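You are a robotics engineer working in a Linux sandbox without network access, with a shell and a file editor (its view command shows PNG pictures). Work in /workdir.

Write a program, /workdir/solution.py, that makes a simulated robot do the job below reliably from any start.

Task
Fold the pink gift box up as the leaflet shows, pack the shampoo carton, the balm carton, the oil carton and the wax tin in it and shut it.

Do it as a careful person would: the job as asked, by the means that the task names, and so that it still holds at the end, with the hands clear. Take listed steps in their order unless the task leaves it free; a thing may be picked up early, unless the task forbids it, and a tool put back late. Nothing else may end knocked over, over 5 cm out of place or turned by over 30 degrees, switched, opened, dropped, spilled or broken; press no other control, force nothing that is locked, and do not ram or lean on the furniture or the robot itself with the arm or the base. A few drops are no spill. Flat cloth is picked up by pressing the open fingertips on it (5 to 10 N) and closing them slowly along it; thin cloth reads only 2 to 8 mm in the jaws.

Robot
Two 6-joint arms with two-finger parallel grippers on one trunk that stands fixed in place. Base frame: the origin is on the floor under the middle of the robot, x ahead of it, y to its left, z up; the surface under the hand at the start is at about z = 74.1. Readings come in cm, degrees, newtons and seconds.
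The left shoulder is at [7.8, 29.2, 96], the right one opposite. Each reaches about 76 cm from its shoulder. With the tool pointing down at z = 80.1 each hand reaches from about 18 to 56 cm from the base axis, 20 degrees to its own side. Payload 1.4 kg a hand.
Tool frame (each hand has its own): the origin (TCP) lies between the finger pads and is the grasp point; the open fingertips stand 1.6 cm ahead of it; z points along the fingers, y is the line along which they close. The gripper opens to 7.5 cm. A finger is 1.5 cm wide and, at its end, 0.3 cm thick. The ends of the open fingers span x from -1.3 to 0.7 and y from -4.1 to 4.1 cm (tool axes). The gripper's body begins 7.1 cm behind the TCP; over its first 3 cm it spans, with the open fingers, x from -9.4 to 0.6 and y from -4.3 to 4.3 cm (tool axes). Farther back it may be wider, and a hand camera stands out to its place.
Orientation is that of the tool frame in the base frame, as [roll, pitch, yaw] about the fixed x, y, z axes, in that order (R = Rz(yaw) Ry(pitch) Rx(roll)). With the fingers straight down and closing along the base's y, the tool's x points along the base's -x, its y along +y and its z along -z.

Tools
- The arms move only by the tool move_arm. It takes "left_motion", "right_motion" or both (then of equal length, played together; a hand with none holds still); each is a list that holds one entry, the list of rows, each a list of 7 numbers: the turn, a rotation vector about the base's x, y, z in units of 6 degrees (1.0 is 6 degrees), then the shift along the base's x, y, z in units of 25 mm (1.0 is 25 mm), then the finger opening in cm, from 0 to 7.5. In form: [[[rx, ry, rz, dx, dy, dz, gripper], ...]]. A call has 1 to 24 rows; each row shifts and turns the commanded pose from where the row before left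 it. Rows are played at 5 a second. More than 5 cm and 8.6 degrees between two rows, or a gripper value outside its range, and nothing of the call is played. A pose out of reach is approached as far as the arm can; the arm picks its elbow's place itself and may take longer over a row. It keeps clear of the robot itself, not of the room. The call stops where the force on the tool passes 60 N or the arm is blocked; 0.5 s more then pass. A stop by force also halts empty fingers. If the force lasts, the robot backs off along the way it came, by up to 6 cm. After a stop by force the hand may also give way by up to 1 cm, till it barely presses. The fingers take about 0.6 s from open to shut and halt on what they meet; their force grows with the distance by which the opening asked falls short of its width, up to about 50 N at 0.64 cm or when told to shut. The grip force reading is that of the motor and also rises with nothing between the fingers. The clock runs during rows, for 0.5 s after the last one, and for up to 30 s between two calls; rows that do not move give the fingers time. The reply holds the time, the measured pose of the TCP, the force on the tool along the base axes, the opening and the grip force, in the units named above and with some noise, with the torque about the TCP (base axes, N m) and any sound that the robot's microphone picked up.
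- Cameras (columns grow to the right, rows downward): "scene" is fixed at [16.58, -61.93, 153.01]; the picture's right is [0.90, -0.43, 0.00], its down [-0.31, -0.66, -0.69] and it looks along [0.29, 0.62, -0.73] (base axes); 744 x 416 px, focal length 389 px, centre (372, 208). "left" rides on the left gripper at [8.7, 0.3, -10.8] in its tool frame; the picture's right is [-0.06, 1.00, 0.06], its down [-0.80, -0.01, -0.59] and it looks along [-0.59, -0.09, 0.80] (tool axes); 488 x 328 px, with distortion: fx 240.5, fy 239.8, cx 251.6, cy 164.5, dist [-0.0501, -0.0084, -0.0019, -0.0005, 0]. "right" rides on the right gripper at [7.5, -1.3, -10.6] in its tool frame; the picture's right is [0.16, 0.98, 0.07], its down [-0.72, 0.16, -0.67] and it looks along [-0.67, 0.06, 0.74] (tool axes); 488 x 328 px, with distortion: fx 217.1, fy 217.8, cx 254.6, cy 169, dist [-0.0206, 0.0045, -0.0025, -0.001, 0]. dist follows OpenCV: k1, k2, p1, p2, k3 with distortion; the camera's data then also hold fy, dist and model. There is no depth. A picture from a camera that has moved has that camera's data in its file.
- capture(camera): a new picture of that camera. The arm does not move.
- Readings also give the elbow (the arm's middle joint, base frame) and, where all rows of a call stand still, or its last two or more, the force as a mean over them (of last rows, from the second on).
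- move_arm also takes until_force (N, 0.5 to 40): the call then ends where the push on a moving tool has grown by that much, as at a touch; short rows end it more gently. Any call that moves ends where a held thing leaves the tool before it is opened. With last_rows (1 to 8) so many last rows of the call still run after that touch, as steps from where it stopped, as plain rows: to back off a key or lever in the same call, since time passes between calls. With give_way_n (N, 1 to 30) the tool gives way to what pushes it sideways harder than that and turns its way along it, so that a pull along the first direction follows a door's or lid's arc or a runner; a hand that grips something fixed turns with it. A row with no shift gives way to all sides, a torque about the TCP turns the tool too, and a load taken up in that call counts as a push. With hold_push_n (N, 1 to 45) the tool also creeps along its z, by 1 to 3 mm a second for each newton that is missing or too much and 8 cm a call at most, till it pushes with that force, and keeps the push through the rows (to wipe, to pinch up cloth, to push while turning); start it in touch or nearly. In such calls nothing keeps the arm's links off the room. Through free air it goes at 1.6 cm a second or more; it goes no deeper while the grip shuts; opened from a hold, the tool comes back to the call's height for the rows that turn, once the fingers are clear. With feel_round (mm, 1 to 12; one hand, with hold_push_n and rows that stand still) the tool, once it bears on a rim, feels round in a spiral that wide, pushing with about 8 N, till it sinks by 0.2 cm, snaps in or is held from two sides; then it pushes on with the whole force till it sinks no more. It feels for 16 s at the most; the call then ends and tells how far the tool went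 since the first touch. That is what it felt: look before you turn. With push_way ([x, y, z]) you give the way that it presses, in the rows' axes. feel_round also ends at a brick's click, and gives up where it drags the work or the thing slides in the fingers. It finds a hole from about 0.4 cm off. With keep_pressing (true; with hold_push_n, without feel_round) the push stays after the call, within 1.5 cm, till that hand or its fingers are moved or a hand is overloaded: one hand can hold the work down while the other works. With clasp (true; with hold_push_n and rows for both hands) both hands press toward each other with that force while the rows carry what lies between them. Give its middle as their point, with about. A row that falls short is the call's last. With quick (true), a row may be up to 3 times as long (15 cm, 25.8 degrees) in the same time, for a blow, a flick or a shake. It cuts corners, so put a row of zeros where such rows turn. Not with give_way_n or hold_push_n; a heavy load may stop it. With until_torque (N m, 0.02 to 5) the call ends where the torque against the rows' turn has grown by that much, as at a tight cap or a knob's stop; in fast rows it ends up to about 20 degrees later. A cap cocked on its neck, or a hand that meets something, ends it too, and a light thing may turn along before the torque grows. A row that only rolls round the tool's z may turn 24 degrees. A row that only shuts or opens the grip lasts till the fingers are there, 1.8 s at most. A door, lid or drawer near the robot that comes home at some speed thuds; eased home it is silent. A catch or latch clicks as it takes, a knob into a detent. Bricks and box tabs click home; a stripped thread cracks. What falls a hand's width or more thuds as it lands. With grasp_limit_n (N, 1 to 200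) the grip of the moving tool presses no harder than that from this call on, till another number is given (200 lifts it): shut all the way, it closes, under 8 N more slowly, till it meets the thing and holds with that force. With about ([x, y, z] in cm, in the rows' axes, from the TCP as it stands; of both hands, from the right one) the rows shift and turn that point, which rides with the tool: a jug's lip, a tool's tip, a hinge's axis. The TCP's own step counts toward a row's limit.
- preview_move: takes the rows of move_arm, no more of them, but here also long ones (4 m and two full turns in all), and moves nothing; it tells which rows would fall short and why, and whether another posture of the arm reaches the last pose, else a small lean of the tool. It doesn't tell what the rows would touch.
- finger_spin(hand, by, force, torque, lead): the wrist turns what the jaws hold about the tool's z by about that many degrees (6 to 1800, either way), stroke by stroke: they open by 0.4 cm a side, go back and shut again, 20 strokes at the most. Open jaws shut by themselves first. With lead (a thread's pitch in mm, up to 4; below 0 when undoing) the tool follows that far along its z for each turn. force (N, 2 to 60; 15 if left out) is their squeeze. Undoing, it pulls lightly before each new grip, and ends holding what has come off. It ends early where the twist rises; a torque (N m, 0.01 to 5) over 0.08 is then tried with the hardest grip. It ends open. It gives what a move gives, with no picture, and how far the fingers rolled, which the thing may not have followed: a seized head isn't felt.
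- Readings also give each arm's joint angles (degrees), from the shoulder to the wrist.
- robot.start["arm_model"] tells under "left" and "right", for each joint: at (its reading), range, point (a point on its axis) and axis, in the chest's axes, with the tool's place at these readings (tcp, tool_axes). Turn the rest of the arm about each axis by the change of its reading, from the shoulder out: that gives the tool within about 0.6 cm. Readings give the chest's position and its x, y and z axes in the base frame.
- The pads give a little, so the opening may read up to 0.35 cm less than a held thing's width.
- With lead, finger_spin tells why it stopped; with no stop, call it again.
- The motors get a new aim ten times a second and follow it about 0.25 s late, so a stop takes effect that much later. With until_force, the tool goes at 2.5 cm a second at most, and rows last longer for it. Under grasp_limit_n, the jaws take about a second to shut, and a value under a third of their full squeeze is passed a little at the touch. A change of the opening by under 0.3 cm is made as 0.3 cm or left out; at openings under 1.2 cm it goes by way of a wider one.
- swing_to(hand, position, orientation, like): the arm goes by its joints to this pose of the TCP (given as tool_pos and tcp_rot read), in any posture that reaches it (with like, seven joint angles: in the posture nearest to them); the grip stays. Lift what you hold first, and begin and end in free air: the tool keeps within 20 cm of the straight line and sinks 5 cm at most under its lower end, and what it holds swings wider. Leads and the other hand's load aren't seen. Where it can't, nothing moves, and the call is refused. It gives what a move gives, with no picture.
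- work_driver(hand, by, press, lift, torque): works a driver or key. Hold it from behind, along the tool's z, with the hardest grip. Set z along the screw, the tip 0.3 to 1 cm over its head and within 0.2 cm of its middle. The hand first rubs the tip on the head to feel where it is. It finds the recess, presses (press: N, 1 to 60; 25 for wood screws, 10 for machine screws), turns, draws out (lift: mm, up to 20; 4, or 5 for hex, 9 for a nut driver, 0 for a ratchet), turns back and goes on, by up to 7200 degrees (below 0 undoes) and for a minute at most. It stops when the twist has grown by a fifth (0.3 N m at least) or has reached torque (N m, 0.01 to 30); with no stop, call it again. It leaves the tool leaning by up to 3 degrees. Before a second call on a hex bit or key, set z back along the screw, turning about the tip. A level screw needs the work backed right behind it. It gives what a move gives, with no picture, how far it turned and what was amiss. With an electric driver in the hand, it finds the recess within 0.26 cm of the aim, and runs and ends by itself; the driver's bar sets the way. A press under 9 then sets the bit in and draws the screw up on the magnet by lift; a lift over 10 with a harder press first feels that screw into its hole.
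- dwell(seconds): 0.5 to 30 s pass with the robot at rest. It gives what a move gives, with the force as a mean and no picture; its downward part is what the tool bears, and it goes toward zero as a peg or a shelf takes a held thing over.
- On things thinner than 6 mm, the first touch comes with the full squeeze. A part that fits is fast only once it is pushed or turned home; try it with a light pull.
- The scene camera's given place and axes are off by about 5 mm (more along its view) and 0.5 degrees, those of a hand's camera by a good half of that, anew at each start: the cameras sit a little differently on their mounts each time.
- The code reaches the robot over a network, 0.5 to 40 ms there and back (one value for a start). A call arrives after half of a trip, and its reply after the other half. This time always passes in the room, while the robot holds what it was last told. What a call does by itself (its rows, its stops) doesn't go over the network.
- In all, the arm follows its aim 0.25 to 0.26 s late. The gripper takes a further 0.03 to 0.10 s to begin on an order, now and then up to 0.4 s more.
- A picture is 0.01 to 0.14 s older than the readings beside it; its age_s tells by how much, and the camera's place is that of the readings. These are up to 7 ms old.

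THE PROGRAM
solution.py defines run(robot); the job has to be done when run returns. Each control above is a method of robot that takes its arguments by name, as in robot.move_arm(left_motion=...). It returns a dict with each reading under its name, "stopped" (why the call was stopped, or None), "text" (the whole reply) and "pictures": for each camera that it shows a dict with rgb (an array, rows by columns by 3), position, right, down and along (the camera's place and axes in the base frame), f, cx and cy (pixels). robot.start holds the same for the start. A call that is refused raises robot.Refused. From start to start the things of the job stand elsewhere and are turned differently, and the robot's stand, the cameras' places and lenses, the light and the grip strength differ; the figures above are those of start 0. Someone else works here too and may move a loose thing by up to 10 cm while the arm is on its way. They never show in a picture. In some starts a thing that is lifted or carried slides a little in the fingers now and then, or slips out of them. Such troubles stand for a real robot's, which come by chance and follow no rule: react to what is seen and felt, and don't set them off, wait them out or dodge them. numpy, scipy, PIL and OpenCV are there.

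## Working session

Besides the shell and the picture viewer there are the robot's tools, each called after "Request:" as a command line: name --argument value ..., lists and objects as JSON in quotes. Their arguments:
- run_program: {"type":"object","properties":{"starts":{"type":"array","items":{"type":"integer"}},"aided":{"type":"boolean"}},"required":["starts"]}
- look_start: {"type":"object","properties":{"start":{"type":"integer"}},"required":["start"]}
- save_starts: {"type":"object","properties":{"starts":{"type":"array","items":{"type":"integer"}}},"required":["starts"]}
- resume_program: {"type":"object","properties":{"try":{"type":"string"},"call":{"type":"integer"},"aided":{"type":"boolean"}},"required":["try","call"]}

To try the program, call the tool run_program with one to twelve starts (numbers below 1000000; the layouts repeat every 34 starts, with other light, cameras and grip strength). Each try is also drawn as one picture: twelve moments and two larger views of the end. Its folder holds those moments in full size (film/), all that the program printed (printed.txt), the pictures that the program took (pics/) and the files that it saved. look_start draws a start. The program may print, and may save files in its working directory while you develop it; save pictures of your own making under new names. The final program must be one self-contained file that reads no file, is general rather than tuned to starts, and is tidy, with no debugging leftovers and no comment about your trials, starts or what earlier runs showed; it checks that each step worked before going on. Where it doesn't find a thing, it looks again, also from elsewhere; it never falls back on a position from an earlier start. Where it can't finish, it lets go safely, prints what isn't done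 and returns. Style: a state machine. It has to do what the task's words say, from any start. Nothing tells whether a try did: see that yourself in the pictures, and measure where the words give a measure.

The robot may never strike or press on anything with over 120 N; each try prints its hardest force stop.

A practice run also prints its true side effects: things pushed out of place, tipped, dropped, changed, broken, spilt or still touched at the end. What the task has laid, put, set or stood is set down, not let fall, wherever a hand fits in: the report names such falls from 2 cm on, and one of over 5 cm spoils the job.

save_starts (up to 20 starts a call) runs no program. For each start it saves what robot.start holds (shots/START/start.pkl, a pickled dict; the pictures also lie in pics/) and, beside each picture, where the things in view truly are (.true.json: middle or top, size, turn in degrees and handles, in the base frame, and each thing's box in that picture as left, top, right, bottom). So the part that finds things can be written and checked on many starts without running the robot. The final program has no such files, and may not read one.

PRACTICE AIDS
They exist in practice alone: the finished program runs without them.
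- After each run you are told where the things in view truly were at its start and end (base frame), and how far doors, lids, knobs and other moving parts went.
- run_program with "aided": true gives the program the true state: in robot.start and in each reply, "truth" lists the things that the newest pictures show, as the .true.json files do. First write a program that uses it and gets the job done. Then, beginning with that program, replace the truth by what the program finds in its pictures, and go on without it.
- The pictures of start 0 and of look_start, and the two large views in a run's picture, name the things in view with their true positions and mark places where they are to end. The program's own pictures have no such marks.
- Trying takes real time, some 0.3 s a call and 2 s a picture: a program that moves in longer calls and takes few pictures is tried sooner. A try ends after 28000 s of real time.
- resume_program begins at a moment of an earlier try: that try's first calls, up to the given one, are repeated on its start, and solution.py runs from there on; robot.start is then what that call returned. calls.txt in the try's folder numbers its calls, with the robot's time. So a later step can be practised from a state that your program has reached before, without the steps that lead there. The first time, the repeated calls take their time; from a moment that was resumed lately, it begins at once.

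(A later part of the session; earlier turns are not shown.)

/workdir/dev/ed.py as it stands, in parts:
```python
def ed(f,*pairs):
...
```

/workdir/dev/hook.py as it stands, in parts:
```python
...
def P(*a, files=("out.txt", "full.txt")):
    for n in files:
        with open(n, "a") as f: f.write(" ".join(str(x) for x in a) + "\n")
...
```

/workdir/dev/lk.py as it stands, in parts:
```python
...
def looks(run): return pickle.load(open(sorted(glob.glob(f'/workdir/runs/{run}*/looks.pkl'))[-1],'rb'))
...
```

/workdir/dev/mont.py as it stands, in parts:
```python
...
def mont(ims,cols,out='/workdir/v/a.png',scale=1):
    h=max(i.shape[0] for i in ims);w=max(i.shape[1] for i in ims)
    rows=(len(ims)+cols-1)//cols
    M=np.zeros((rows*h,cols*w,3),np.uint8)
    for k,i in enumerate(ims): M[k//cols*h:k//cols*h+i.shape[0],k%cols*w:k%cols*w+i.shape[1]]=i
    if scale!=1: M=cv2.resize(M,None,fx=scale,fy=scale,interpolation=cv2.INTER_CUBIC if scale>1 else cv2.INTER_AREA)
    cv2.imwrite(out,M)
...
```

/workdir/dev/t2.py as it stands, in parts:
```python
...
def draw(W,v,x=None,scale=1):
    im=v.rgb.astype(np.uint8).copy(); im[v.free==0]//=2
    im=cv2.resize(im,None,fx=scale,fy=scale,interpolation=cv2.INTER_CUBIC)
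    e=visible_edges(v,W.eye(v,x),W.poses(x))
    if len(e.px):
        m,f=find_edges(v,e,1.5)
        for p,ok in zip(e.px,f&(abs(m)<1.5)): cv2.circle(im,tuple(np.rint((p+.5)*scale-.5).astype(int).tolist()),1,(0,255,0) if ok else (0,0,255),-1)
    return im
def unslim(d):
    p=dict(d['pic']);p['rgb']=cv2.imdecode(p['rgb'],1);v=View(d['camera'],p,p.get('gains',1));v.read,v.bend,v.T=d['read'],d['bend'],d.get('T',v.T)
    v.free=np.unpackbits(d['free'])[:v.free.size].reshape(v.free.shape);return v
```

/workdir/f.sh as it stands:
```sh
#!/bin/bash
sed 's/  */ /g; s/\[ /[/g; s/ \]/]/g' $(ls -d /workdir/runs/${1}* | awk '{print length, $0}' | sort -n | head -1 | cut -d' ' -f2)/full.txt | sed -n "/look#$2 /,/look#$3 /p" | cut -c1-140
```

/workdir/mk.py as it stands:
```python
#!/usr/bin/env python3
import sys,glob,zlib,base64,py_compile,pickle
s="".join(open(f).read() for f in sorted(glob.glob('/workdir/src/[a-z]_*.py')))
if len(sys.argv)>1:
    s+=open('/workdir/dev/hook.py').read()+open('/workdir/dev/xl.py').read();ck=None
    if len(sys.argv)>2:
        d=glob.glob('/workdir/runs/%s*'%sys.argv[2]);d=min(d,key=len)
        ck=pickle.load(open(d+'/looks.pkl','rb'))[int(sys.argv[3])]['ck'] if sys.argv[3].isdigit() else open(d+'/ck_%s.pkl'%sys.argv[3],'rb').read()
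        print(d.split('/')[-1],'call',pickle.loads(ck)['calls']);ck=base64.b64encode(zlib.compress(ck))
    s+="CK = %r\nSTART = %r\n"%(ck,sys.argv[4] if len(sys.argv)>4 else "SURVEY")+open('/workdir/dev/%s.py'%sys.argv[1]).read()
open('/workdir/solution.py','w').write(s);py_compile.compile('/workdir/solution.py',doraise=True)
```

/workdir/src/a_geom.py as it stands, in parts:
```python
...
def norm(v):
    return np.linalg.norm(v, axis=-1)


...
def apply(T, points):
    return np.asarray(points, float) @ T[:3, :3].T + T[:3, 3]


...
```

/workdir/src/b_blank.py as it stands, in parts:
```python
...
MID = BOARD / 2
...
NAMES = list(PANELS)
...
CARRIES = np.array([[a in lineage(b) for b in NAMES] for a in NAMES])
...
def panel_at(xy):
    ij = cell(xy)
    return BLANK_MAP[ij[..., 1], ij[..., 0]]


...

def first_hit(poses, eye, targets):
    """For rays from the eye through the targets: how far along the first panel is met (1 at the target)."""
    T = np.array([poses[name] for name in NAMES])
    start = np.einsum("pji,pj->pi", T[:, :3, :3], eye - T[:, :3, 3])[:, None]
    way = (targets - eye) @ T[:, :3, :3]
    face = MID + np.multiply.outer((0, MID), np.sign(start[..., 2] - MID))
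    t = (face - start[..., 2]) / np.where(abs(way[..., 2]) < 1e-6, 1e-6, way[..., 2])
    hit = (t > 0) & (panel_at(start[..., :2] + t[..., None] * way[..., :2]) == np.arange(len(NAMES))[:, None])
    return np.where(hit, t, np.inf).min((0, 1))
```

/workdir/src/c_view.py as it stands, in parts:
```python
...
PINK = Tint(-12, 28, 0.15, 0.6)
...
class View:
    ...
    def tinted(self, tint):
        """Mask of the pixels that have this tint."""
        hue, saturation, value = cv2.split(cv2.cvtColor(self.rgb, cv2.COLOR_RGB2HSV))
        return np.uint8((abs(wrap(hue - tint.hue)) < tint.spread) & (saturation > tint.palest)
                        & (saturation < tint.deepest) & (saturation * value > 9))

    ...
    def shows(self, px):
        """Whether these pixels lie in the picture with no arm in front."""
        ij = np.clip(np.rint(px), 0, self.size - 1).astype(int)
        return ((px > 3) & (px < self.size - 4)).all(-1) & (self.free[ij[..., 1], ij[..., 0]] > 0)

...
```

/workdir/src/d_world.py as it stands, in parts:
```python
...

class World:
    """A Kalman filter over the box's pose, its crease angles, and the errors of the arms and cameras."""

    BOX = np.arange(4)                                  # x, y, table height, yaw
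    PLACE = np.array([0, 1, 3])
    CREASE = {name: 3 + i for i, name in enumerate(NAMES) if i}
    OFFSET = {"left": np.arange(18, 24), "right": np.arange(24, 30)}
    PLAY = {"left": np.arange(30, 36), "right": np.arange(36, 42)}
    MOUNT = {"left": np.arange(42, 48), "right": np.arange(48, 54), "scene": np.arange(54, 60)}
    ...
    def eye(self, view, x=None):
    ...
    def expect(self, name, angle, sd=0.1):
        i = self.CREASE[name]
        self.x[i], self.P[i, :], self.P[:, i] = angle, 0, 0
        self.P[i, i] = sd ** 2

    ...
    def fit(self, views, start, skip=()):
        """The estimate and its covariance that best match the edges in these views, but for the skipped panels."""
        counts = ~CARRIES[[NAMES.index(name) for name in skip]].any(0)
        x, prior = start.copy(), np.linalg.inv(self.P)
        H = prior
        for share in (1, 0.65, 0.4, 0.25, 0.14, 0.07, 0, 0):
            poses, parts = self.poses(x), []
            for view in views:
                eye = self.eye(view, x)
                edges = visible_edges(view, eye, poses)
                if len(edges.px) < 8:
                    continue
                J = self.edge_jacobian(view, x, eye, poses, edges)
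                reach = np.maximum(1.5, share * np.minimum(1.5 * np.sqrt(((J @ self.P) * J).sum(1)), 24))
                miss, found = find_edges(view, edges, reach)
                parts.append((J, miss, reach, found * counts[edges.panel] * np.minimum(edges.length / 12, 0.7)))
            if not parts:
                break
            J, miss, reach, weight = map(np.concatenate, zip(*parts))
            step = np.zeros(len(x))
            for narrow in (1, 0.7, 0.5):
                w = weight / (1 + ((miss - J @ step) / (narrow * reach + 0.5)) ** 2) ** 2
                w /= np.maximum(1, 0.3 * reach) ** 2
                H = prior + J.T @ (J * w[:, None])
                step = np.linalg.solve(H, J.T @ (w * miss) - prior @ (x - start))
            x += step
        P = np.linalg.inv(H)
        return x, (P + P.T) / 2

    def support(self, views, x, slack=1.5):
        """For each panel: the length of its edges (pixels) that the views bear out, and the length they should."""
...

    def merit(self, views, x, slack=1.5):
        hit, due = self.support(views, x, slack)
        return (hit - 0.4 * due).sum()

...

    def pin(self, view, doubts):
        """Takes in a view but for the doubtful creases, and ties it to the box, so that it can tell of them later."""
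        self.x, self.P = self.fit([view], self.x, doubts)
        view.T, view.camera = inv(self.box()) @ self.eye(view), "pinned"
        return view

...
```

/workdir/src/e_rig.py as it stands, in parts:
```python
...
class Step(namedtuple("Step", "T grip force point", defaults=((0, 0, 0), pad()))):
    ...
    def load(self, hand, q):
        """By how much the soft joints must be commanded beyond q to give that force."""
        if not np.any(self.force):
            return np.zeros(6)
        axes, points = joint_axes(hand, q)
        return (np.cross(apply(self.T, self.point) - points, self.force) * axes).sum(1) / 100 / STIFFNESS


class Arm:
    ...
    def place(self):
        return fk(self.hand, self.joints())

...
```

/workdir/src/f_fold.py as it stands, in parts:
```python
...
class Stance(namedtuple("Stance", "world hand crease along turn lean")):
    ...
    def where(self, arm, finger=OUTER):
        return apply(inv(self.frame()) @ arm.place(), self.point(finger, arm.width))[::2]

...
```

```bash
cd /workdir; ./f.sh 072_start0 11 12;./f.sh 072_start0 17 18; ./f.sh 072_start7 26 27;  ./f.sh 072_start9 14 15; ./f.sh 072_start11 47 49; sed -n 1,200p runs/072_start0/printed.txt | head -20
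```

```text
 look#11 c119 ls 0.88 [-1.7 0.2 0.4 1.3] s+:59/59
 ratchet left side+ 0 -90 4 4.7 172
 l [4.7 0.1 1.2] m [-0. 0.1 0.1] F [-1 0 0] g7.5/0 
 l [4.6 -0.1 0.3] m [-0.1 -0.1 0.] F [-2 0 -24] g7.5/0 
 l [4.4 0. 0.2] m [-0.3 0. -0.1] F [0 0 -22] g6.3/0 s+=71
 l [4.1 -0.1 0.1] m [-0.6 -0.1 -0.1] F [-2 1 -21] g4.8/0 s+=97
 l [4.6 -0.2 0.4] m [-0.1 -0.2 0.1] F [-1 0 -23] g4.8/0 s+=108
 l [7.3 -0.3 0.4] m [1.6 -0.3 -0.] F [-1 0 -22] g2.3/5 s+=134
 l [5.6 -0.5 0.2] m [0.9 -0.5 -0.1] F [-2 0 -21] g4.6/0 s+=92 box=36.2,9.3,-3,t0
 l [5.8 -0.3 0.3] m [1.1 -0.3 0.] F [-2 1 -20] g7.4/0 s+=74
 l [5.1 0.1 2.4] m [0.1 0.1 -0.1] F [0 1 0] g7.5/0 
 l [6.2 -0.3 3.] m [0. -0.3 0.] F [2 -2 0] g7.5/0 
 look#12 c132 ls 0.87 [-1.7 0.3 0.4 1.1] s+:75/74
 look#17 c189 ls 0.85 [-1.7 0.2 0.4 0.6] s+:82/81
 ratchet left side+ 0 -90 4 4.7 172
 l [3.6 0.1 1.] m [0. 0.1 -0.1] F [-1 0 0] g7.5/0 
 l [3.6 -0.3 0.3] m [-0. -0.3 0.] F [0 0 -25] g7.5/0 
 l [7. -0.5 0.7] m [2.1 -0.5 0.2] F [-3 0 -17] g2.7/4 be+=-5 s+=136 fe+=-5
 l [4.3 -0.8 0.3] m [0.7 -0.8 0.] F [-2 0 -20] g5.7/0 be+=-1 s+=84 fe+=-1 box=31.3,9.3,-8,t0
 l [4.6 -0.6 0.4] m [1. -0.6 0.1] F [-1 0 -17] g7.4/0 s+=81
 l [3.9 0.1 2.6] m [0. 0.1 0.1] F [-1 1 1] g7.5/0 
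 l [6.2 -0.1 3.2] m [-0. -0.1 0.2] F [1 -1 0] g7.5/0 
 look#18 c199 ls 0.86 [-1.5 0.2 0.4 0.2] s+:82/81
 look#26 c286 rs 0.91 [-0.4 -0.6 -0. -1.2] s+:85/85
 ratchet right side+ 0 90 12 4.7 172
 r [3.6 0.1 0.9] m [0. 0.1 -0.2] F [0 1 0] g7.5/0 
 r [3.6 0.1 1.] m [0. 0.1 -0.1] F [-1 -1 1] g7.5/0 
 r [3.7 -0.1 0.5] m [0. -0.1 0.2] F [-1 0 -24] g7.5/0 
 r [6.3 -0.2 1.2] m [1.4 -0.2 0.7] F [2 1 -24] g2.8/2 fe+=-13 s+=142 be+=-13
 r [4.3 -0.1 0.4] m [0.7 -0.1 0.1] F [-1 0 -18] g5.8/0 fe+=0 s+=96 be+=0
 r [4.4 0.1 0.5] m [0.8 0.1 0.2] F [0 0 -22] g7.4/0 s+=85
 r [4. -0.1 2.5] m [0. -0.1 -0.] F [0 0 0] g7.5/0 
 r [6.1 -0. 3.] m [-0. -0. 0.] F [2 0 -1] g7.5/0 
 look#27 c297 rs 0.91 [-0.4 -0.5 -0. -1.5] s+:85/85
 look#14 c133 rs 0.86 [-0.8 0.6 0.1 1.2] s-:79/76
 ratchet right side- -6 -90 26 4.7 172
 r [-3.8 6. 1.] m [-0.2 -0. -0.1] F [1 0 -1] g7.5/0 
 r [-3.7 6. 1.1] m [-0. -0. -0.] F [0 0 2] g7.5/0 
 r [-4. 6.2 0.3] m [-0.4 0.2 0.] F [-1 0 -26] g7.4/0 
 r [-5.7 6. 1.4] m [-0.7 0. 0.9] F [-2 1 -25] g2.7/2 s-=149 be-=-30 fe-=-30
 r [-3.7 5.9 0.6] m [-0.1 -0.1 0.3] F [-1 -1 -25] g5.8/0 s-=104 be-=-17 fe-=-17
 r [-3.8 6. 0.5] m [-0.2 0. 0.2] F [-1 0 -24] g7.4/0 s-=87
 r [-3.8 6.1 2.8] m [0.1 0.1 0.3] F [1 -1 0] g7.5/0 
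 r [-6.2 6. 2.9] m [-0. 0. -0.1] F [-3 0 1] g7.5/0 
 look#15 c145 rs 0.87 [-0.8 0.6 0.2 1.2] s-:88/87
 look#47 c420 lrs 0.85 [0. -0.8 -0. -1.] front:34/33 inner:7/10 rim:12/12
 curl_front right front 2 90 4
 r [2.4 -18.3 7.9] m [0.4 -0.2 0.1] F [1 -1 0] g1.0/0 
 r [1.7 -18.2 4.5] m [-0.3 -0. -0.2] F [1 0 0] g1.0/0 
 r [1.9 -18.1 4.4] m [-0.1 0. -0.2] F [1 -1 2] g1.0/0 
 r [2.1 -18.1 4.5] m [0.1 0.1 -0.1] F [0 -1 -1] g1.0/0 
 r [1.9 -7.8 8.7] m [-0.1 -0.3 0.1] F [5 3 0] g0.9/0 front=82 inner=12 rim=15
 r [2.1 -5.1 7.8] m [0.1 0.2 1.2] F [1 1 -5] g1.0/1 front=91 inner=22 rim=29
 r [1. -11.3 1.9] m [-1. -1.5 -1.8] F [0 0 -1] g1.0/0 front=57 inner=10 rim=14
 r [1.9 -13.2 5.9] m [-0.1 -0.1 0.3] F [-2 0 0] g1.0/0 front=47
 r [1.9 -13.7 10.] m [-0. -0.1 0.5] F [0 0 1] g1.0/0 
 look#48 c432 lrs 0.85 [0. -0.8 -0. -1.] front:58/47 inner:66/10 rim:59/13
 roll_front right front 2 90 4
 r [1.7 -12.8 5.6] m [-0.3 -0.1 -0.] F [0 0 -1] g7.5/0 
 r [2. -12.8 2.9] m [0. -0.1 -0.1] F [0 0 0] g7.5/0 
 r [2.1 -8.7 4.] m [0.1 -0.2 -0.1] F [4 4 2] g7.5/2 front=82
 r [2.4 -8.2 5.3] m [0.4 0.4 1.3] F [1 1 -1] g5.0/0 front=87 inner=7 rim=10
 r [2.4 -8.5 4.9] m [0.4 0.1 0.8] F [2 2 -2] g4.4/0 front=84
 r [1.7 -10. 2.2] m [-0.3 -1. -0.] F [1 2 0] g3.1/1 front=68 rim=12
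 stroke_front right front 2 90 4
 r [1.9 -8.4 2.4] m [-0.1 -0.1 0.6] F [1 0 -3] g0.5/20 front=90 s+=81 rim=3 fe+=90
 r [1.7 -8. 2.3] m [-0.2 -0.1 -0.1] F [4 1 5] g0.5/19 
 r [2.1 -9.9 2.8] m [0.1 -1. 0.5] F [2 3 -2] g6.8/0 front=69 inner=10 rim=12
SETBACK the front wall did not roll over stroke_front ['fold_front', 'f', 'stroke_front']
 cpu 10
== recover
 l [-3.1 5.5 0.4] m [-0.2 0. 0.] F [3 -2 -4] g5.8/0 
 r [2.1 -6.7 2.7] m [0. -0.3 -0.] F [-2 -1 1] g6.8/0 
 l [-2.7 5.2 0.7] m [0.4 -0.2 0.2] F [-1 1 2] g7.5/0 front=62 box=39.4,1.7,7,t0
 r [2.2 -6.8 2.6] m [0.1 -0. -0.] F [1 1 0] g7.5/0 front=59
 l [-2.3 5.1 7.7] m [0.4 -0.1 0.2] F [0 1 1] g7.5/0 
 r [2.4 -6.6 7.6] m [0.2 0.1 0.] F [0 0 0] g7.5/0 front=57 box=39.6,2.0,7,t2
 r [-11.3 -35.3 17.4] m [-0.3 0. 0.] F [-1 0 0] g7.5/0 front=49 box=39.6,2.0,7,t0
 l [-4.7 36.6 17.6] m [0.1 0.2 0.2] F [0 1 0] g7.5/0 
 look#49 c452 lrs 0.89 [0.1 -0.8 -0. -0.6] front:94/49 inner:93/10 rim:67/12
```

```bash
cd /workdir; cat src/c_view.py; cat dev/off.py dev/t5.py dev/lk.py; nproc
```

```text
# ---------------------------------------------------------------- pictures

Tint = namedtuple("Tint", "hue spread palest deepest")
PINK = Tint(-12, 28, 0.15, 0.6)
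CELL = 0.5
GRID = np.stack(np.meshgrid(np.arange(0, 95, CELL), np.arange(-65, 65, CELL), [0.0]), -1)[:, :, 0]
TRUNK = (GRID[..., 0] < 19) & (abs(GRID[..., 1]) < 40)   # where the robot's own foot shows


def sample(image, px):
    px = np.asarray(px, np.float32)
    return cv2.remap(image, px[..., 0], px[..., 1], cv2.INTER_LINEAR, borderMode=cv2.BORDER_REPLICATE)


class View:
    """One picture with its lens. T is the camera's pose as given; World.eye corrects it."""

    def __init__(self, camera, picture, gains=1):
        self.camera = camera
        self.rgb = cv2.GaussianBlur(np.float32(np.asarray(picture["rgb"], float) * gains), (0, 0), 0.7)
        self.size = np.array(self.rgb.shape[1::-1])
        u, _, vt = np.linalg.svd(np.column_stack([picture["right"], picture["down"], picture["along"]]))
        self.T = pose(u @ vt, picture["position"])
        self.f = np.array([picture["f"], picture.get("fy") or picture["f"]], float)
        self.centre = np.array([picture["cx"], picture["cy"]], float) - 0.5
        self.dist = np.zeros(5) if picture.get("dist") is None else np.asarray(picture["dist"], float)
        red, green, blue = cv2.split(self.rgb)
        self.pink = red - green - np.maximum(0, green - blue)
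        self.bright = self.rgb.max(2)
        self.free = np.ones(self.pink.shape, np.uint8)
        self.read = self.bend = None

    def lens(self, P):
        """Pixels of points given in the camera's axes."""
        z = np.maximum(P[..., 2], 0.5)
        x, y = P[..., 0] / z, P[..., 1] / z
        k1, k2, p1, p2, k3 = self.dist
        r = np.minimum(x * x + y * y, 2.6)
        gain = 1 + r * (k1 + r * (k2 + r * k3))
        a, b = np.clip(x, -1.6, 1.6), np.clip(y, -1.6, 1.6)
        u = x * gain + 2 * p1 * a * b + p2 * (r + 2 * a * a)
        v = y * gain + p1 * (r + 2 * b * b) + 2 * p2 * a * b
        return np.stack([u, v], -1) * self.f + self.centre

    def project(self, eye, points):
        return self.lens(apply(inv(eye), points))

    def on_plane(self, eye, px, z):
        """Where the rays through these pixels meet a level plane."""
        lens = np.array([(self.f[0], 0, self.centre[0]), (0, self.f[1], self.centre[1]), (0, 0, 1)])
        flat = cv2.undistortPoints(np.asarray(px, float).reshape(-1, 1, 2), lens, self.dist)[:, 0]
        rays = flat @ eye[:3, :2].T + eye[:3, 2]
        return eye[:3, 3] + rays * (z - eye[2, 3]) / np.minimum(rays[:, 2:], -0.05)

    def tinted(self, tint):
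        """Mask of the pixels that have this tint."""
        hue, saturation, value = cv2.split(cv2.cvtColor(self.rgb, cv2.COLOR_RGB2HSV))
        return np.uint8((abs(wrap(hue - tint.hue)) < tint.spread) & (saturation > tint.palest)
                        & (saturation < tint.deepest) & (saturation * value > 9))

    def table_pixels(self, eye, z):
        """For each cell of the table's grid: its pixel, and whether the picture shows it."""
        cells = GRID + z * EZ
        px = self.project(eye, cells)
        return px, self.shows(px) & (apply(inv(eye), cells)[..., 2] > 3)

    def grey_gains(self, eye, z):
        """The gains of red, green and blue that make the table grey."""
        px, seen = self.table_pixels(eye, z)
        colours = sample(self.rgb, px)[seen & (abs(GRID[..., 0] - 46) < 17) & (abs(GRID[..., 1]) < 45)] + 1
        colours = colours[colours[:, 1] > 0.6 * np.median(colours[:, 1])]
        grey = np.median(colours[np.argsort(colours[:, 0] / colours[:, 1])[len(colours) // 10:len(colours) // 3]], 0)
        return grey.mean() / grey

    def shows(self, px):
        """Whether these pixels lie in the picture with no arm in front."""
        ij = np.clip(np.rint(px), 0, self.size - 1).astype(int)
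        return ((px > 3) & (px < self.size - 4)).all(-1) & (self.free[ij[..., 1], ij[..., 0]] > 0)

    def hide_balls(self, eye, places, radii):
        ring = rot(EZ, np.arange(0, 360, 45))[:, :, 0]
        for p, r in zip(apply(inv(eye), places), radii):
            if p[2] > r:
                across = unit(np.cross(EY, p))
                self.hide(self.lens(p + r * ring[:, :2] @ [across, np.cross(unit(p), across)]))

    def hide(self, px):
        cv2.fillConvexPoly(self.free, cv2.convexHull(np.clip(px, -3000, 3000).astype(np.int32)), 0)


Edges = namedtuple("Edges", "panel place px normal length")


def visible_edges(view, eye, poses):
    """The edge samples at which this view should show pink giving way to something else."""
    T = np.array([poses[name] for name in NAMES])[EDGE_PANEL]
    R, origin = T[:, :3, :3], eye[:3, 3]
    middle = np.einsum("nij,nj->ni", R, EDGE_PLACE) + T[:, :3, 3]
    out = np.einsum("nij,nj->ni", R, EDGE_OUT)
    facing = ((origin - middle) * R[:, :, 2]).sum(1) / norm(origin - middle)
    face = R[:, :, 2] * np.sign(facing)[:, None]
    place = middle + MID * face
    px = view.project(eye, place)
    along = view.project(eye, place + 0.6 * np.cross(face, out)) - px
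    length = norm(along) + 1e-6
    normal = along[:, ::-1] * (-1, 1) / length[:, None]
    depth = apply(inv(eye), place)[:, 2]
    k = np.flatnonzero((depth > 3) & (abs(facing) > 0.12) & view.shows(px))
    k = k[(1 - first_hit(poses, origin, place[k])) * depth[k] < 0.3]
    beyond = place[k] + (2.5 * depth[k] / view.f[0])[:, None] * normal[k] @ eye[:3, :2].T
    cut_width = ((view.project(eye, place[k] - BOARD * face[k]) - px[k]) * normal[k]).sum(1)
    k = k[np.isinf(first_hit(poses, origin, beyond)) | (EDGE_CUT[k] & (cut_width > 1.4))]
    return Edges(EDGE_PANEL[k], place[k], px[k], normal[k], length[k])


def find_edges(view, edges, reach):
    """How far along each normal the nearest drop in pink lies (pixels), and whether there is one."""
    far = int(2 * np.max(reach)) + 4
    steps = np.arange(-far, far + 1)
    lines = edges.px[:, None] + steps[None, :, None] * edges.normal[:, None]
    pink = sample(view.pink, lines)
    level = max(np.percentile(pink.max(1), 65), 15)
    pink = np.minimum(pink, 1.3 * level) / level
    drop = pink[:, :-2] - pink[:, 2:]
    score = drop * view.shows(lines[:, 1:-1]) * np.exp(-0.5 * (steps[1:-1] / (np.reshape(reach, (-1, 1)) + 1)) ** 2)
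    score[:, 1:-1] *= (drop[:, 1:-1] >= drop[:, 2:]) & (drop[:, 1:-1] >= drop[:, :-2]) & (drop[:, 1:-1] > 0.17)
    i, j = np.arange(len(drop)), score[:, 2:-2].argmax(1) + 2
    a, b, c = drop[i, j - 1], drop[i, j], drop[i, j + 1]
    return steps[j + 1] + np.clip(0.5 * (c - a) / np.maximum(2 * b - a - c, 1e-3), -0.5, 0.5), score[i, j] > 0
exec(open('/workdir/dev/lk.py').read().split("if __name__")[0])
def job_at(run,i):
    d=min(glob.glob(f'/workdir/runs/{run}*'),key=len)
    d=pickle.loads(pickle.load(open(d+'/looks.pkl','rb'))[i]['ck']) if isinstance(i,int) else pickle.load(open(d+f'/ck_{i}.pkl','rb'))
    rig=Job.__new__(Job); rig.__dict__.update(d["rig"]); rig.world=World(None); rig.world.__dict__.update(d["world"]); rig.arms={}
    rig.world.goods={n: Good(*g) for n,g in d["goods"].items()}; rig.world.packed={n: Good(*g) for n,g in d["packed"].items()}
    for h in HANDS:
        a=rig.arms[h]=Arm.__new__(Arm); a.__dict__.update(d["arms"][h]); a.world,a.carried=rig.world,a.carried and Good(*a.carried)
    rig.truth=d
    return rig
def short(s): return None if s is None else tuple(np.round(x,1).tolist() if isinstance(x,(float,tuple)) else x for x in s[1:])
exec(open('/workdir/dev/lk.py').read().split("if __name__")[0])
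import time
def replay(run, i, doubts):
    d=min(glob.glob(f'/workdir/runs/{run}*'),key=len); L=pickle.load(open(d+'/looks.pkl','rb'))[i]
    W=World(L['mounts']); W.x,W.P=L['x'].copy(),L['P'].copy()
    views=[unslim(v) for v in L['views']]
    t=time.time(); s=W.observe(views,doubts)
    print(run,i,'%.2f'%s,{n:(round(W.angle(n)),round(L['ang'].get(n,0))) for n in doubts},'%.1fs'%(time.time()-t))
    return W,views,L
if __name__=='__main__':
    C={"front": (0, 3, 3, 28, 58, 82, 64, 50, 90), "rim": (0, 3, 6, 21, 30, 40, 55, 43, 80), "inner": (0, 8, 50, 11, 14, 14, 30, 60, 99)}
    for run,ids in (('055',(50,52,54,55,56,57)),('056',(1,3,4,5,6,7,9,13))):
        for i in ids: replay(run,i,C)
exec(open('/workdir/dev/t2.py').read())
def looks(run): return pickle.load(open(sorted(glob.glob(f'/workdir/runs/{run}*/looks.pkl'))[-1],'rb'))
def wof(l,after=True):
    W=World(l['mounts']);W.x=(l['x1'] if after else l['x']).copy();W.P=l['P'].copy();return W
if __name__=='__main__' and len(sys.argv)>2:
    L=looks(sys.argv[1]);ims=[]
    for a in sys.argv[2:]:
        i=int(a.rstrip('lrsp'));cams=a[len(str(i)):]
        for d in L[i]['views']:
            if d['camera'][0] in cams or not cams.strip('p'):
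                v=unslim(d);im=v.rgb.astype(np.uint8) if 'p' in cams else draw(wof(L[i]),v)
                if v.camera=='scene':
                    c=v.project(v.T,L[i]['x'][:3]+(0,4,3)).astype(int);x0=int(np.clip(c[0]-122,0,744-244));y0=int(np.clip(c[1]-82,0,416-164))
                    im=cv2.resize(v.rgb.astype(np.uint8),None,fx=2,fy=2,interpolation=cv2.INTER_CUBIC) if 'p' in cams else draw(wof(L[i]),v,scale=2);im=im[2*y0:2*y0+328,2*x0:2*x0+488]
                ims.append(lab(im,f'{i}{v.camera[0]}'))
    mont(ims,3)
2
```

```bash
cd /workdir; ./mk.py; cat dev/t2.py | head -30; cat > dev/vs.py <<'E'
exec(open('/workdir/dev/lk.py').read().split("if __name__")[0])
import time
def keyerr(W,ang,names):
    if 'rim' in names: return [W('front')-ang.get('front',0), W('front')+W('rim')+W('inner')-sum(ang.get(n,0) for n in ('front','rim','inner'))]
    if 'back' in names: return [W('back')-ang.get('back',0), W('back')+W('lid')-ang.get('back',0)-ang.get('lid',0)]
    return [W(n)-ang.get(n,0) for n in names]
if __name__=='__main__':
    out=[]
    for d in sorted(glob.glob('/workdir/runs/0[5-9][0-9]*')):
        if d.split('/')[-1][:3]<'055' or not os.path.exists(d+'/looks.pkl'): continue
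        Ls=pickle.load(open(d+'/looks.pkl','rb'));bad=[];n=0
        for i,L in enumerate(Ls):
            if not L['doubts']: continue
            n+=1;e=keyerr(lambda k:L['x1'][World.CREASE[k]],L['ang'],list(L['doubts']))
            L.pop('ck',None);L['id']=(d.split('/')[-1],i);L['err']=max(map(abs,e));out.append(L)
            if L['err']>14: bad.append(f"{i}:{list(L['doubts'])[0][:7]}{np.round(e).astype(int).tolist()}".replace(' ',''))
        print(d.split('/')[-1],n,*bad)
    pickle.dump(out,open('/workdir/v/doubts.pkl','wb'))
E
python3 -c "
import os
exec(open('dev/vs.py').read())"
```

```text
import sys,json,pickle,glob,time,os
sys.path.insert(0,'/workdir/dev')
from mont import mont,lab
for _f in sorted(glob.glob('/workdir/src/[a-z]_*.py')): exec(compile(open(_f).read(),_f,'exec'))
np.set_printoptions(precision=2,suppress=True,linewidth=200)
def shot(i):
    s=pickle.load(open(f'/workdir/shots/{i}/start.pkl','rb'));T={}
    for c in ['scene','left','right']:
        for t in json.load(open(f'/workdir/shots/{i}/pics/000_{c}.true.json'))['things']: T[t['name'].replace('pink gift box ','')]=t
    return s,T
def rpose(r,h): return pose(Rotation.from_euler("xyz", r[h + "_tcp_rot"], degrees=True).as_matrix(), r[h + "_tool_pos"])
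def draw(W,v,x=None,scale=1):
    im=v.rgb.astype(np.uint8).copy(); im[v.free==0]//=2
    im=cv2.resize(im,None,fx=scale,fy=scale,interpolation=cv2.INTER_CUBIC)
    e=visible_edges(v,W.eye(v,x),W.poses(x))
    if len(e.px):
        m,f=find_edges(v,e,1.5)
        for p,ok in zip(e.px,f&(abs(m)<1.5)): cv2.circle(im,tuple(np.rint((p+.5)*scale-.5).astype(int).tolist()),1,(0,255,0) if ok else (0,0,255),-1)
    return im
def unslim(d):
    p=dict(d['pic']);p['rgb']=cv2.imdecode(p['rgb'],1);v=View(d['camera'],p,p.get('gains',1));v.read,v.bend,v.T=d['read'],d['bend'],d.get('T',v.T)
    v.free=np.unpackbits(d['free'])[:v.free.size].reshape(v.free.shape);return v
055_start14 32 54:front[14,3]
056_start14 5 4:front[0,111] 5:front[0,81] 7:front[0,117]
057_start14 5 5:front[-1,50] 7:front[0,109]
058_start14 5
059_start14 5
060_start14 5
061_start14 5
062_start14 6 8:front[0,-36]
063_start14 7 1:front[-1,-87] 5:back[44,-53] 9:back[49,-55]
064_start14 3 3:back[22,-87]
065_start14 3
066_start14 12
067_start14 5 17:back[47,45]
068_start14 1
069_start14 2
070_start14 7 24:flap[45]
071_start14 9 7:flap[-22]
072_start0 60
072_start11 38 38:fronte[21] 48:front[11,112] 49:front[44,182] 54:front[2,168] 55:front[44,155] 58:front[57,160] 61:front[56,192] 64:front[56,186]
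072_start2 42 21:fronte[0,-21] 48:backea[52] 67:front[31,21] 69:front[19,-31] 70:front[36,21] 77:front[33,14]
072_start3 57 63:front[0,16] 66:front[-1,-20]
072_start7 61 61:front[-2,64] 64:front[0,-20] 66:front[-2,-91] 111:flap[24] 112:flap[20]
072_start9 61 27:side+[-15] 40:fronte[91] 49:fronte[77] 55:fronte[60] 108:fronte[-84] 111:fronte[-92] 112:fronte[-91] 113:fronte[36] 116:backea[49]
```

```bash
cd /workdir; cat > dev/vs2.py <<'E'
exec(open('/workdir/dev/vs.py').read().split("if __name__")[0].replace('.split("if __name__")[0])','')) if 0 else None
exec(open('/workdir/dev/vs.py').read().split("\nif __name__")[0])
D=pickle.load(open('/workdir/v/doubts.pkl','rb'))
for L in D:
    if L['err']>14 and L['id'][0]>'06':
        W=World(L['mounts']);W.x,W.P=L['x'].copy(),L['P'].copy();views=[unslim(v) for v in L['views']]
        x=L['x1'].copy();W.x=x.copy()
        for n in L['doubts']: W.expect(n,L['ang'].get(n,0),1)
        xt=W.fit(views,W.x)[0];k=CARRIES[[NAMES.index(n) for n in L['doubts']]].any(0)
        f=lambda x:"%d (%d/%d)"%(W.merit(views,x),*[a[k].sum() for a in W.support(views,x)])
        print(L['id'],list(L['doubts'])[0],''.join(v.camera[0] for v in views),'got',f(x),'truth',f(xt))
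E
python3 dev/vs2.py; python3 dev/lk.py 072_start11 49 
```

```text
('062_start14', 8) front lrs got 760 (441/519) truth 709 (375/410)
('063_start14', 1) front lrs got 1001 (378/431) truth 931 (350/376)
('063_start14', 5) back lrs got 212 (47/289) truth 682 (618/694)
('063_start14', 9) back lrs got 204 (49/328) truth 616 (566/717)
('064_start14', 3) back lrs got 148 (3/152) truth -26 (301/931)
('067_start14', 17) back lrs got -274 (149/782) truth -289 (28/644)
('070_start14', 24) flap lrs got 530 (105/166) truth 511 (56/65)
('071_start14', 7) flap lrs got 679 (123/128) truth 692 (19/63)
('072_start11', 38) front ear- lrs got 916 (37/76) truth 927 (71/113)
('072_start11', 48) front lrs got 561 (136/150) truth 572 (90/136)
('072_start11', 49) front lrs got 784 (158/224) truth 804 (273/321)
('072_start11', 54) front lrs got 707 (256/409) truth 664 (117/175)
('072_start11', 55) front lrs got 781 (166/233) truth 768 (233/293)
('072_start11', 58) front lrs got 801 (156/226) truth 732 (92/179)
('072_start11', 61) front lrs got 778 (141/226) truth 728 (99/189)
('072_start11', 64) front lrs got 793 (148/217) truth 732 (90/167)
('072_start2', 21) front ear+ lrs got 637 (154/173) truth 629 (143/163)
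('072_start2', 48) back ear- lrs got 720 (47/51) truth 724 (91/136)
('072_start2', 67) front lrs got 557 (174/244) truth 545 (206/235)
('072_start2', 69) front lrs got 822 (280/509) truth 1106 (646/708)
('072_start2', 70) front lrs got 585 (171/252) truth 564 (223/246)
('072_start2', 77) front lrs got 581 (166/236) truth 559 (205/227)
('072_start3', 63) front lrs got 750 (176/196) truth 727 (125/144)
('072_start3', 66) front lrs got 847 (386/423) truth 844 (400/422)
('072_start7', 61) front lrs got 910 (310/368) truth 857 (161/180)
('072_start7', 64) front lrs got 813 (456/525) truth 819 (481/525)
('072_start7', 66) front lrs got 805 (401/437) truth 788 (328/356)
('072_start7', 111) flap lrs got 643 (67/98) truth 624 (0/0)
('072_start7', 112) flap lrs got 640 (68/98) truth 614 (0/0)
('072_start9', 27) side+ prs got 741 (468/608) truth 696 (420/621)
('072_start9', 40) front ear+ lrs got 808 (28/50) truth 827 (14/21)
('072_start9', 49) front ear+ lrs got 132 (13/35) truth 108 (0/18)
('072_start9', 55) front ear+ lrs got 89 (7/103) truth 82 (0/21)
('072_start9', 108) front ear- lrs got 868 (31/104) truth 915 (77/196)
('072_start9', 111) front ear- lrs got 716 (34/98) truth 712 (38/180)
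('072_start9', 112) front ear- lrs got 819 (41/115) truth 858 (64/199)
('072_start9', 113) front ear- lrs got 957 (16/32) truth 954 (0/0)
('072_start9', 116) back ear- lrs got 661 (34/38) truth 665 (84/128)
```

View /workdir/v/a.png

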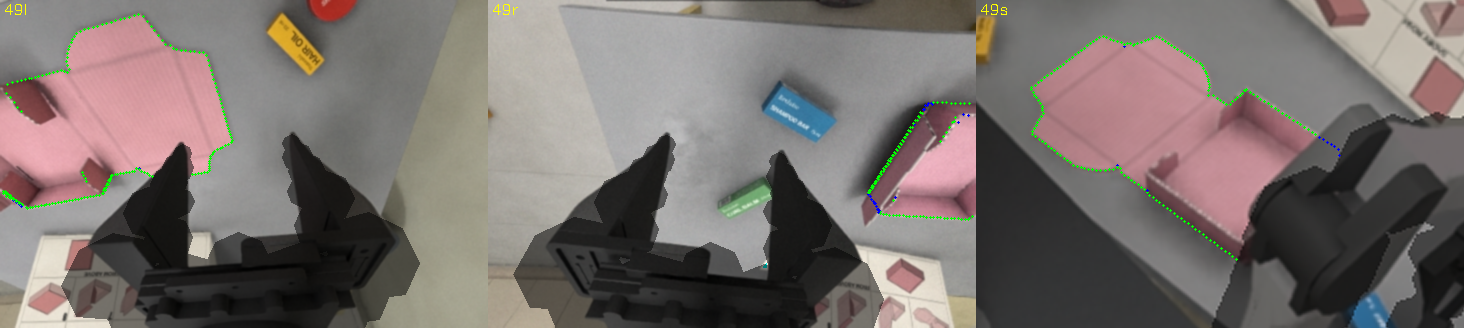

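```bash
cd /workdir; cp -r src dev/old/src_072; cat dev/ed.py; grep -n "first_hit\|on_plane\|\.merit\|doubts" src/*.py | grep -v "^src/d_world\|^src/h_job" | cut -c1-170
cat > /tmp/e.py <<'E'
exec(open('dev/ed.py').read())
ed('src/b_blank.py', ('def first_hit', None), '''def hits(poses, eye, targets):
    """For each panel and each ray from the eye through a target: how far along they meet (1 at the target)."""
    T, numbers = np.array(list(poses.values())), [[NAMES.index(name)] for name in poses]
    start = np.einsum("pji,pj->pi", T[:, :3, :3], eye - T[:, :3, 3])[:, None]
    way = (targets - eye) @ T[:, :3, :3]
    face = MID + np.multiply.outer((0, MID), np.sign(start[..., 2] - MID))
    t = (face - start[..., 2]) / np.where(abs(way[..., 2]) < 1e-6, 1e-6, way[..., 2])
    hit = (t > 0) & (panel_at(start[..., :2] + t[..., None] * way[..., :2]) == numbers)
    return np.where(hit, t, np.inf).min(0)
''')
ed('src/c_view.py', 'first_hit(poses, origin, place[k]))', 'hits(poses, origin, place[k]).min(0))',
 'np.isinf(first_hit(poses, origin, beyond))', 'np.isinf(hits(poses, origin, beyond)).all(0)',
 ('    def on_plane', '    def tinted'), '''    def rays(self, eye, px):
        lens = np.array([(self.f[0], 0, self.centre[0]), (0, self.f[1], self.centre[1]), (0, 0, 1)])
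        flat = cv2.undistortPoints(np.asarray(px, float).reshape(-1, 1, 2), lens, self.dist)[:, 0]
        return flat @ eye[:3, :2].T + eye[:3, 2]

    def on_plane(self, eye, px, z):
        """Where the rays through these pixels meet a level plane."""
        rays = self.rays(eye, px)
        return eye[:3, 3] + rays * (z - eye[2, 3]) / np.minimum(rays[:, 2:], -0.05)

''',
 'Edges = namedtuple', '''def likeness(view, eye, foldings):
    """For each folding of the box: how well (in pixels) its panels cover the pink, each with one shade."""
    pitch = 2 if view.camera == "scene" else 5
    px = np.mgrid[:view.size[0]:pitch, :view.size[1]:pitch].reshape(2, -1).T
    rays, middle = view.rays(eye, px), apply(foldings[0]["floor"], (0, 7, 4)) - eye[:3, 3]
    near = view.shows(px) & (norm(np.cross(rays, middle)) < 28 * norm(rays))
    (columns, rows), targets = px[near].T, eye[:3, 3] + rays[near]
    pink, shade = view.tinted(PINK)[rows, columns], SHADE_W * np.log(view.bright[rows, columns] + 10)
    moving = [name for name in NAMES if name == "floor" or not np.allclose(foldings[0][name], foldings[-1][name])]
    depths, scores = np.vstack([hits(foldings[0], eye[:3, 3], targets), np.full(len(pink), 1e3)]), []
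    for poses in foldings:
        depths[[NAMES.index(name) for name in moving]] = hits({name: poses[name] for name in moving}, eye[:3, 3], targets)
        seen = depths.argmin(0)
        shades = np.bincount(seen, shade * pink) / np.maximum(np.bincount(seen, pink), 1)
        misfit = np.where(seen < len(NAMES), np.where(pink, np.minimum((shade - shades[seen]) ** 2, 0.7), 1), pink)
        scores.append(-misfit.sum() * pitch ** 2)
    return np.array(scores)


SHADE_W = 1.5
Edges = namedtuple''')
E
python3 /tmp/e.py; grep -n first_hit src/*.py
cat > dev/vs3.py <<'E'
exec(open('/workdir/dev/vs.py').read().split("\nif __name__")[0])
D=pickle.load(open('/workdir/v/doubts.pkl','rb'))
for L in D:
    if L['err']>14 and L['id'][0]>'06':
        W=World(L['mounts']);W.x,W.P=L['x'].copy(),L['P'].copy();views=[unslim(v) for v in L['views']]
        x=L['x1'].copy();W.x=x.copy()
        for n in L['doubts']: W.expect(n,L['ang'].get(n,0),1)
        xt=W.fit(views,W.x)[0];t=time.time()
        f=lambda x:np.array([likeness(v,W.eye(v,x),[W.poses(x)])[0] for v in views])
        print(L['id'][0][:3],L['id'][0][9:],L['id'][1],list(L['doubts'])[0],'edge %d'%(W.merit(views,xt)-W.merit(views,x)),'area',(f(xt)-f(x)).astype(int))
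print(time.time()-t)
E
python3 dev/vs3.py
```

```text
def ed(f,*pairs):
    f='/workdir/'+f; s=open(f).read()
    for a,b in zip(pairs[::2],pairs[1::2]):
        if isinstance(a,tuple):
            i=s.index(a[0]); j=s.index(a[1],i+1) if a[1] else len(s); s=s[:i]+b+s[j:]
        else:
            assert s.count(a)==1,(a,s.count(a)); s=s.replace(a,b)
    open(f,'w').write(s)
src/b_blank.py:112:def first_hit(poses, eye, targets):
src/c_view.py:50:    def on_plane(self, eye, px, z):
src/c_view.py:111:    k = k[(1 - first_hit(poses, origin, place[k])) * depth[k] < 0.3]
src/c_view.py:114:    k = k[np.isinf(first_hit(poses, origin, beyond)) | (EDGE_CUT[k] & (cut_width > 1.4))]
src/e_goods.py:60:        return view.shows(view.project(eye, points)) & (first_hit(poses, eye[:3, 3], points) > 0.97)
src/e_goods.py:77:        middle, sides, turn = cv2.minAreaRect(np.float32(view.on_plane(eye, blob, z + 1.5)[:, :2]))
src/e_rig.py:161:        self.doubts = {}   # the courses of the creases that are being worked on
src/e_rig.py:190:        return self.look(cameras, self.doubts, earlier)
src/e_rig.py:192:    def look(self, cameras=CAMERAS, doubts=None, earlier=()):
src/e_rig.py:193:        """Updates the box from new pictures; doubts gives the course of each crease whose angle is not known."""
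src/e_rig.py:200:        self.world.update([*earlier, *views], doubts or {})
src/f_fold.py:337:        arm, first = self.arms[stance.hand], self.world.pin(self.picture(stance.hand), self.doubts)
src/f_fold.py:514:        self.look(doubts={"back": (10, 60, 92), "lid": (10, 30, 60)})
src/e_goods.py:60:        return view.shows(view.project(eye, points)) & (first_hit(poses, eye[:3, 3], points) > 0.97)
062 14 8 front edge -51 area [ -242 -1002   -22]
063 14 1 front edge -70 area [  13 -375 -137]
063 14 5 back edge 470 area [29546  -318  1437]
063 14 9 back edge 411 area [31767  -213  1462]
064 14 3 back edge -175 area [ 38732 -22697   -276]
067 14 17 back edge -15 area [13122  6027   -44]
070 14 24 flap edge -19 area [ 71 -25  90]
071 14 7 flap edge 12 area [ 49  46 -39]
072 11 38 front ear- edge 10 area [ 11 314   3]
072 11 48 front edge 11 area [ 992 1258   11]
072 11 49 front edge 20 area [ 91 363   8]
072 11 54 front edge -42 area [1147 -526   -3]
072 11 55 front edge -12 area [219 482 -17]
072 11 58 front edge -68 area [146 588  -2]
072 11 61 front edge -49 area [ 64 620  -6]
072 11 64 front edge -60 area [ 31 645  15]
072 2 21 front ear+ edge -7 area [ 32  24 102]
072 2 48 back ear- edge 4 area [707 -26  -1]
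072 2 67 front edge -11 area [  0 552  16]
072 2 69 front edge 283 area [ -36 2874  204]
072 2 70 front edge -21 area [-18 403  33]
072 2 77 front edge -22 area [  0 691   0]
072 3 63 front edge -22 area [-25 115 130]
072 3 66 front edge -2 area [-249 -897   -3]
072 7 61 front edge -52 area [  0 189 190]
072 7 64 front edge 5 area [ -200 -1068    -4]
072 7 66 front edge -16 area [ 24 375 -55]
072 7 111 flap edge -18 area [ 24 364  -5]
072 7 112 flap edge -26 area [-32 343   1]
072 9 27 side+ edge -45 area [-406  251   54]
072 9 40 front ear+ edge 19 area [ 13  43 144]
072 9 49 front ear+ edge -24 area [  50 -808  155]
072 9 55 front ear+ edge -6 area [  -2 -254  143]
072 9 108 front ear- edge 46 area [ 285 2230   -8]
072 9 111 front ear- edge -3 area [  54 1417   73]
072 9 112 front ear- edge 38 area [ 337 1315   32]
072 9 113 front ear- edge -2 area [ 2  8 30]
072 9 116 back ear- edge 3 area [343  20  13]
0.1367650032043457
```

```bash
cd /workdir; cat > /tmp/e.py <<'E'
exec(open('dev/ed.py').read())
ed('src/e_goods.py','first_hit(poses, eye[:3, 3], points)','hits(poses, eye[:3, 3], points).min(0)')
ed('src/c_view.py','-misfit.sum() * pitch ** 2','-misfit.sum() * pitch','how well (in pixels) its','how well its')
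ed('src/d_world.py', ('    def merit(', '    def pin('), '''    def merit(self, views, x):
        hit, due = self.support(views, x)
        return (hit - 0.4 * due).sum() + AREA_W * sum(likeness(view, self.eye(view, x), [self.poses(x)])[0] for view in views)

    def scan(self, views, x, doubts):
        """The best few guesses at the doubtful creases, each within its range."""
        grid = np.array(list(itertools.product(*[np.arange(low, high + 1, 3 * len(doubts)) for low, high in doubts.values()])))
        guesses = [{name: angle for names, angle in zip(doubts, row) for name in names.split("&")} for row in grid]
        foldings = [self.poses(x, guess) for guess in guesses]
        scores = sum(likeness(view, self.eye(view, x), foldings) for view in views)
        for _ in range(3):
            best = scores.argmax()
            scores[abs(grid - grid[best]).max(1) < 13] = -np.inf
            yield guesses[best]

    def observe(self, views, doubts):
        """Takes in the views, and tells what share of the box's outline they bear out."""
        creases = [i for i in self.CREASE.values() if self.P[i, i] > 0.02]
        self.P[creases, creases] += 4
        best, fits = self.fit(views, self.x, doubts), []
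        if doubts:
            for guess in self.scan(views, best[0], doubts):
                for name, angle in guess.items():
                    self.expect(name, angle, 2 + len(guess))
                fits.append(self.fit(views, self.x))
            self.FITS = fits
            best = max(fits, key=lambda fit: self.merit(views, fit[0]))
        self.x, self.P = best
        hit, due = self.support(views, self.x)
        return hit.sum() / (due.sum() + 1)

''', 'counts = ~CARRIES[[NAMES.index(name) for name in skip]].any(0)', 'counts = ~CARRIES[[NAMES.index(names.split("&")[0]) for names in skip]].any(0)',
'class World:', 'AREA_W = 1.0\nclass World:')
E
python3 /tmp/e.py
cat > dev/vs4.py <<'E'
import os;os.environ['OMP_NUM_THREADS']=os.environ['OPENBLAS_NUM_THREADS']='1'
exec(open('/workdir/dev/vs.py').read().split("\nif __name__")[0])
from multiprocessing import Pool
cv2.setNumThreads(1)
D=pickle.load(open('/workdir/v/doubts.pkl','rb'))
def conv(d):
    if 'rim' in d: return {'front':(0,96),'rim&inner':(0,90)}
    if 'back' in d: return {'back':(min(d['back']),max(d['back'])),'lid':(min(d['lid']),max(d['lid'])+5)}
    return {n:(r[0],min(r[-1],102) if 'ear' in n else r[-1]) for n,r in d.items()}
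def one(k):
    L=D[k];W=World(L['mounts']);W.x,W.P=L['x'].copy(),L['P'].copy();views=[unslim(v) for v in L['views']];t=time.time()
    W.observe(views,conv(L['doubts']));t=time.time()-t;names="&".join(L['doubts']).split("&");rows=[]
    for x,_ in W.FITS:
        h,d=W.support(views,x);rows.append((keyerr(lambda n:x[W.CREASE[n]],L['ang'],names),(h-.4*d).sum(),[likeness(v,W.eye(v,x),[W.poses(x)])[0] for v in views],h.sum(),d.sum()))
    return L['id'],names[0],L['err'],rows,t
if __name__=='__main__':
    ks=[k for k,L in enumerate(D) if L['err']>10 or k%int(sys.argv[1])==0 or len(L['doubts'])>1]
    R=Pool(2).map(one,ks,4);pickle.dump(R,open('/workdir/v/R.pkl','wb'))
    print(len(R),'old bad',sum(r[2]>14 for r in R),'time',np.mean([r[4] for r in R]),max(r[4] for r in R))
    for w in (0,.3,1,3,100): print(w,sum(max(map(abs,max(r[3],key=lambda f:f[1]+w*sum(f[2]))[0]))>14 for r in R),end='; ')
    print()
    for r in R:
        e=max(r[3],key=lambda f:f[1]+AREA_W*sum(f[2]))[0]
        if max(map(abs,e))>14 or abs(e[0])>7: print(r[0][0][:3],r[0][0][9:],r[0][1],r[1],int(r[2]),np.round(e).astype(int),'best',min(int(max(map(abs,f[0]))) for f in r[3]))
E
sed -i 's/if __name__==.__main__. and len(sys.argv)>2/if __name__=="__main__" and len(sys.argv)>2/' dev/lk.py; time python3 dev/vs4.py 4
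```

```text
243 old bad 44 time 1.9364791093049225 5.0345563888549805
0 30; 0.3 27; 1 26; 3 27; 100 28; 
055 14 26 front ear- 0 [-9  0] best 7
056 14 5 front 81 [  1 121] best 5
059 14 5 front 4 [ 1 40] best 39
062 14 8 front 36 [ -1 -32] best 31
063 14 1 front 86 [ -1 -23] best 23
063 14 5 back 52 [ 81 -12] best 51
063 14 9 back 55 [ 80 -13] best 52
064 14 3 back 87 [ 27 -95] best 89
067 14 17 back 47 [45 49] best 48
067 14 18 back 0 [35  7] best 34
067 14 19 back 1 [36  7] best 32
067 14 20 back 1 [37  0] best 30
070 14 26 back 6 [-8 -6] best 6
071 14 7 flap 21 [-23] best 9
072 0 9 side+ 7 [-7] best 3
072 11 47 front 1 [-10  41] best 16
072 11 58 front 160 [ -2 162] best 8
072 11 61 front 192 [ -2 162] best 3
072 11 64 front 186 [ 10 172] best 9
072 2 4 side- 10 [-10] best 2
072 3 12 side- 2 [14] best 7
072 3 13 front ear- 7 [-17   2] best 1
072 3 26 side+ 11 [-11] best 0
072 3 33 front ear+ 2 [8 0] best 8
072 3 65 front 2 [7 2] best 7
072 3 66 front 20 [ -2 -31] best 30
072 7 64 front 19 [ -1 -39] best 1
072 7 66 front 91 [ -2 -25] best 24
072 7 111 flap 23 [-14] best 0
072 9 23 side+ 7 [-8] best 0
072 9 26 side+ 12 [-13] best 4
072 9 27 side+ 15 [-16] best 3
072 9 49 front ear+ 76 [80] best 49
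072 9 55 front ear+ 59 [43] best 11
072 9 113 front ear- 36 [-94] best 9
real	4m27.856s
user	8m37.534s
sys	0m7.606s
```

```bash
cd /workdir; cat > dev/vs5.py <<'E'
exec(open('/workdir/dev/vs.py').read().split("\nif __name__")[0].replace('split("if __name__")','split("\\nif __name__")'))
D={L['id']:L for L in pickle.load(open('/workdir/v/doubts.pkl','rb'))};ims=[]
for a in sys.argv[1:]:
    r,s,i,c=a.split(',');L=D[(f'{r}_start{s}',int(i))];W=wof(L);views=[unslim(v) for v in L['views']]
    for n in "&".join(L['doubts']).split("&"): W.expect(n,L['ang'].get(n,0),.3)
    W.x=W.fit(views,W.x)[0]
    for v in views:
        if v.camera[0] in c:
            m=v.rgb.astype(np.uint8).copy();m[v.tinted(PINK)==0]//=3;m[v.free==0]=(0,0,90)
            ims+=[lab(draw(W,v),a),m]
mont(ims,4)
E
python3 dev/vs5.py 072,11,58,r 072,11,47,rl 072,9,26,r
```

```text
(no output)
```

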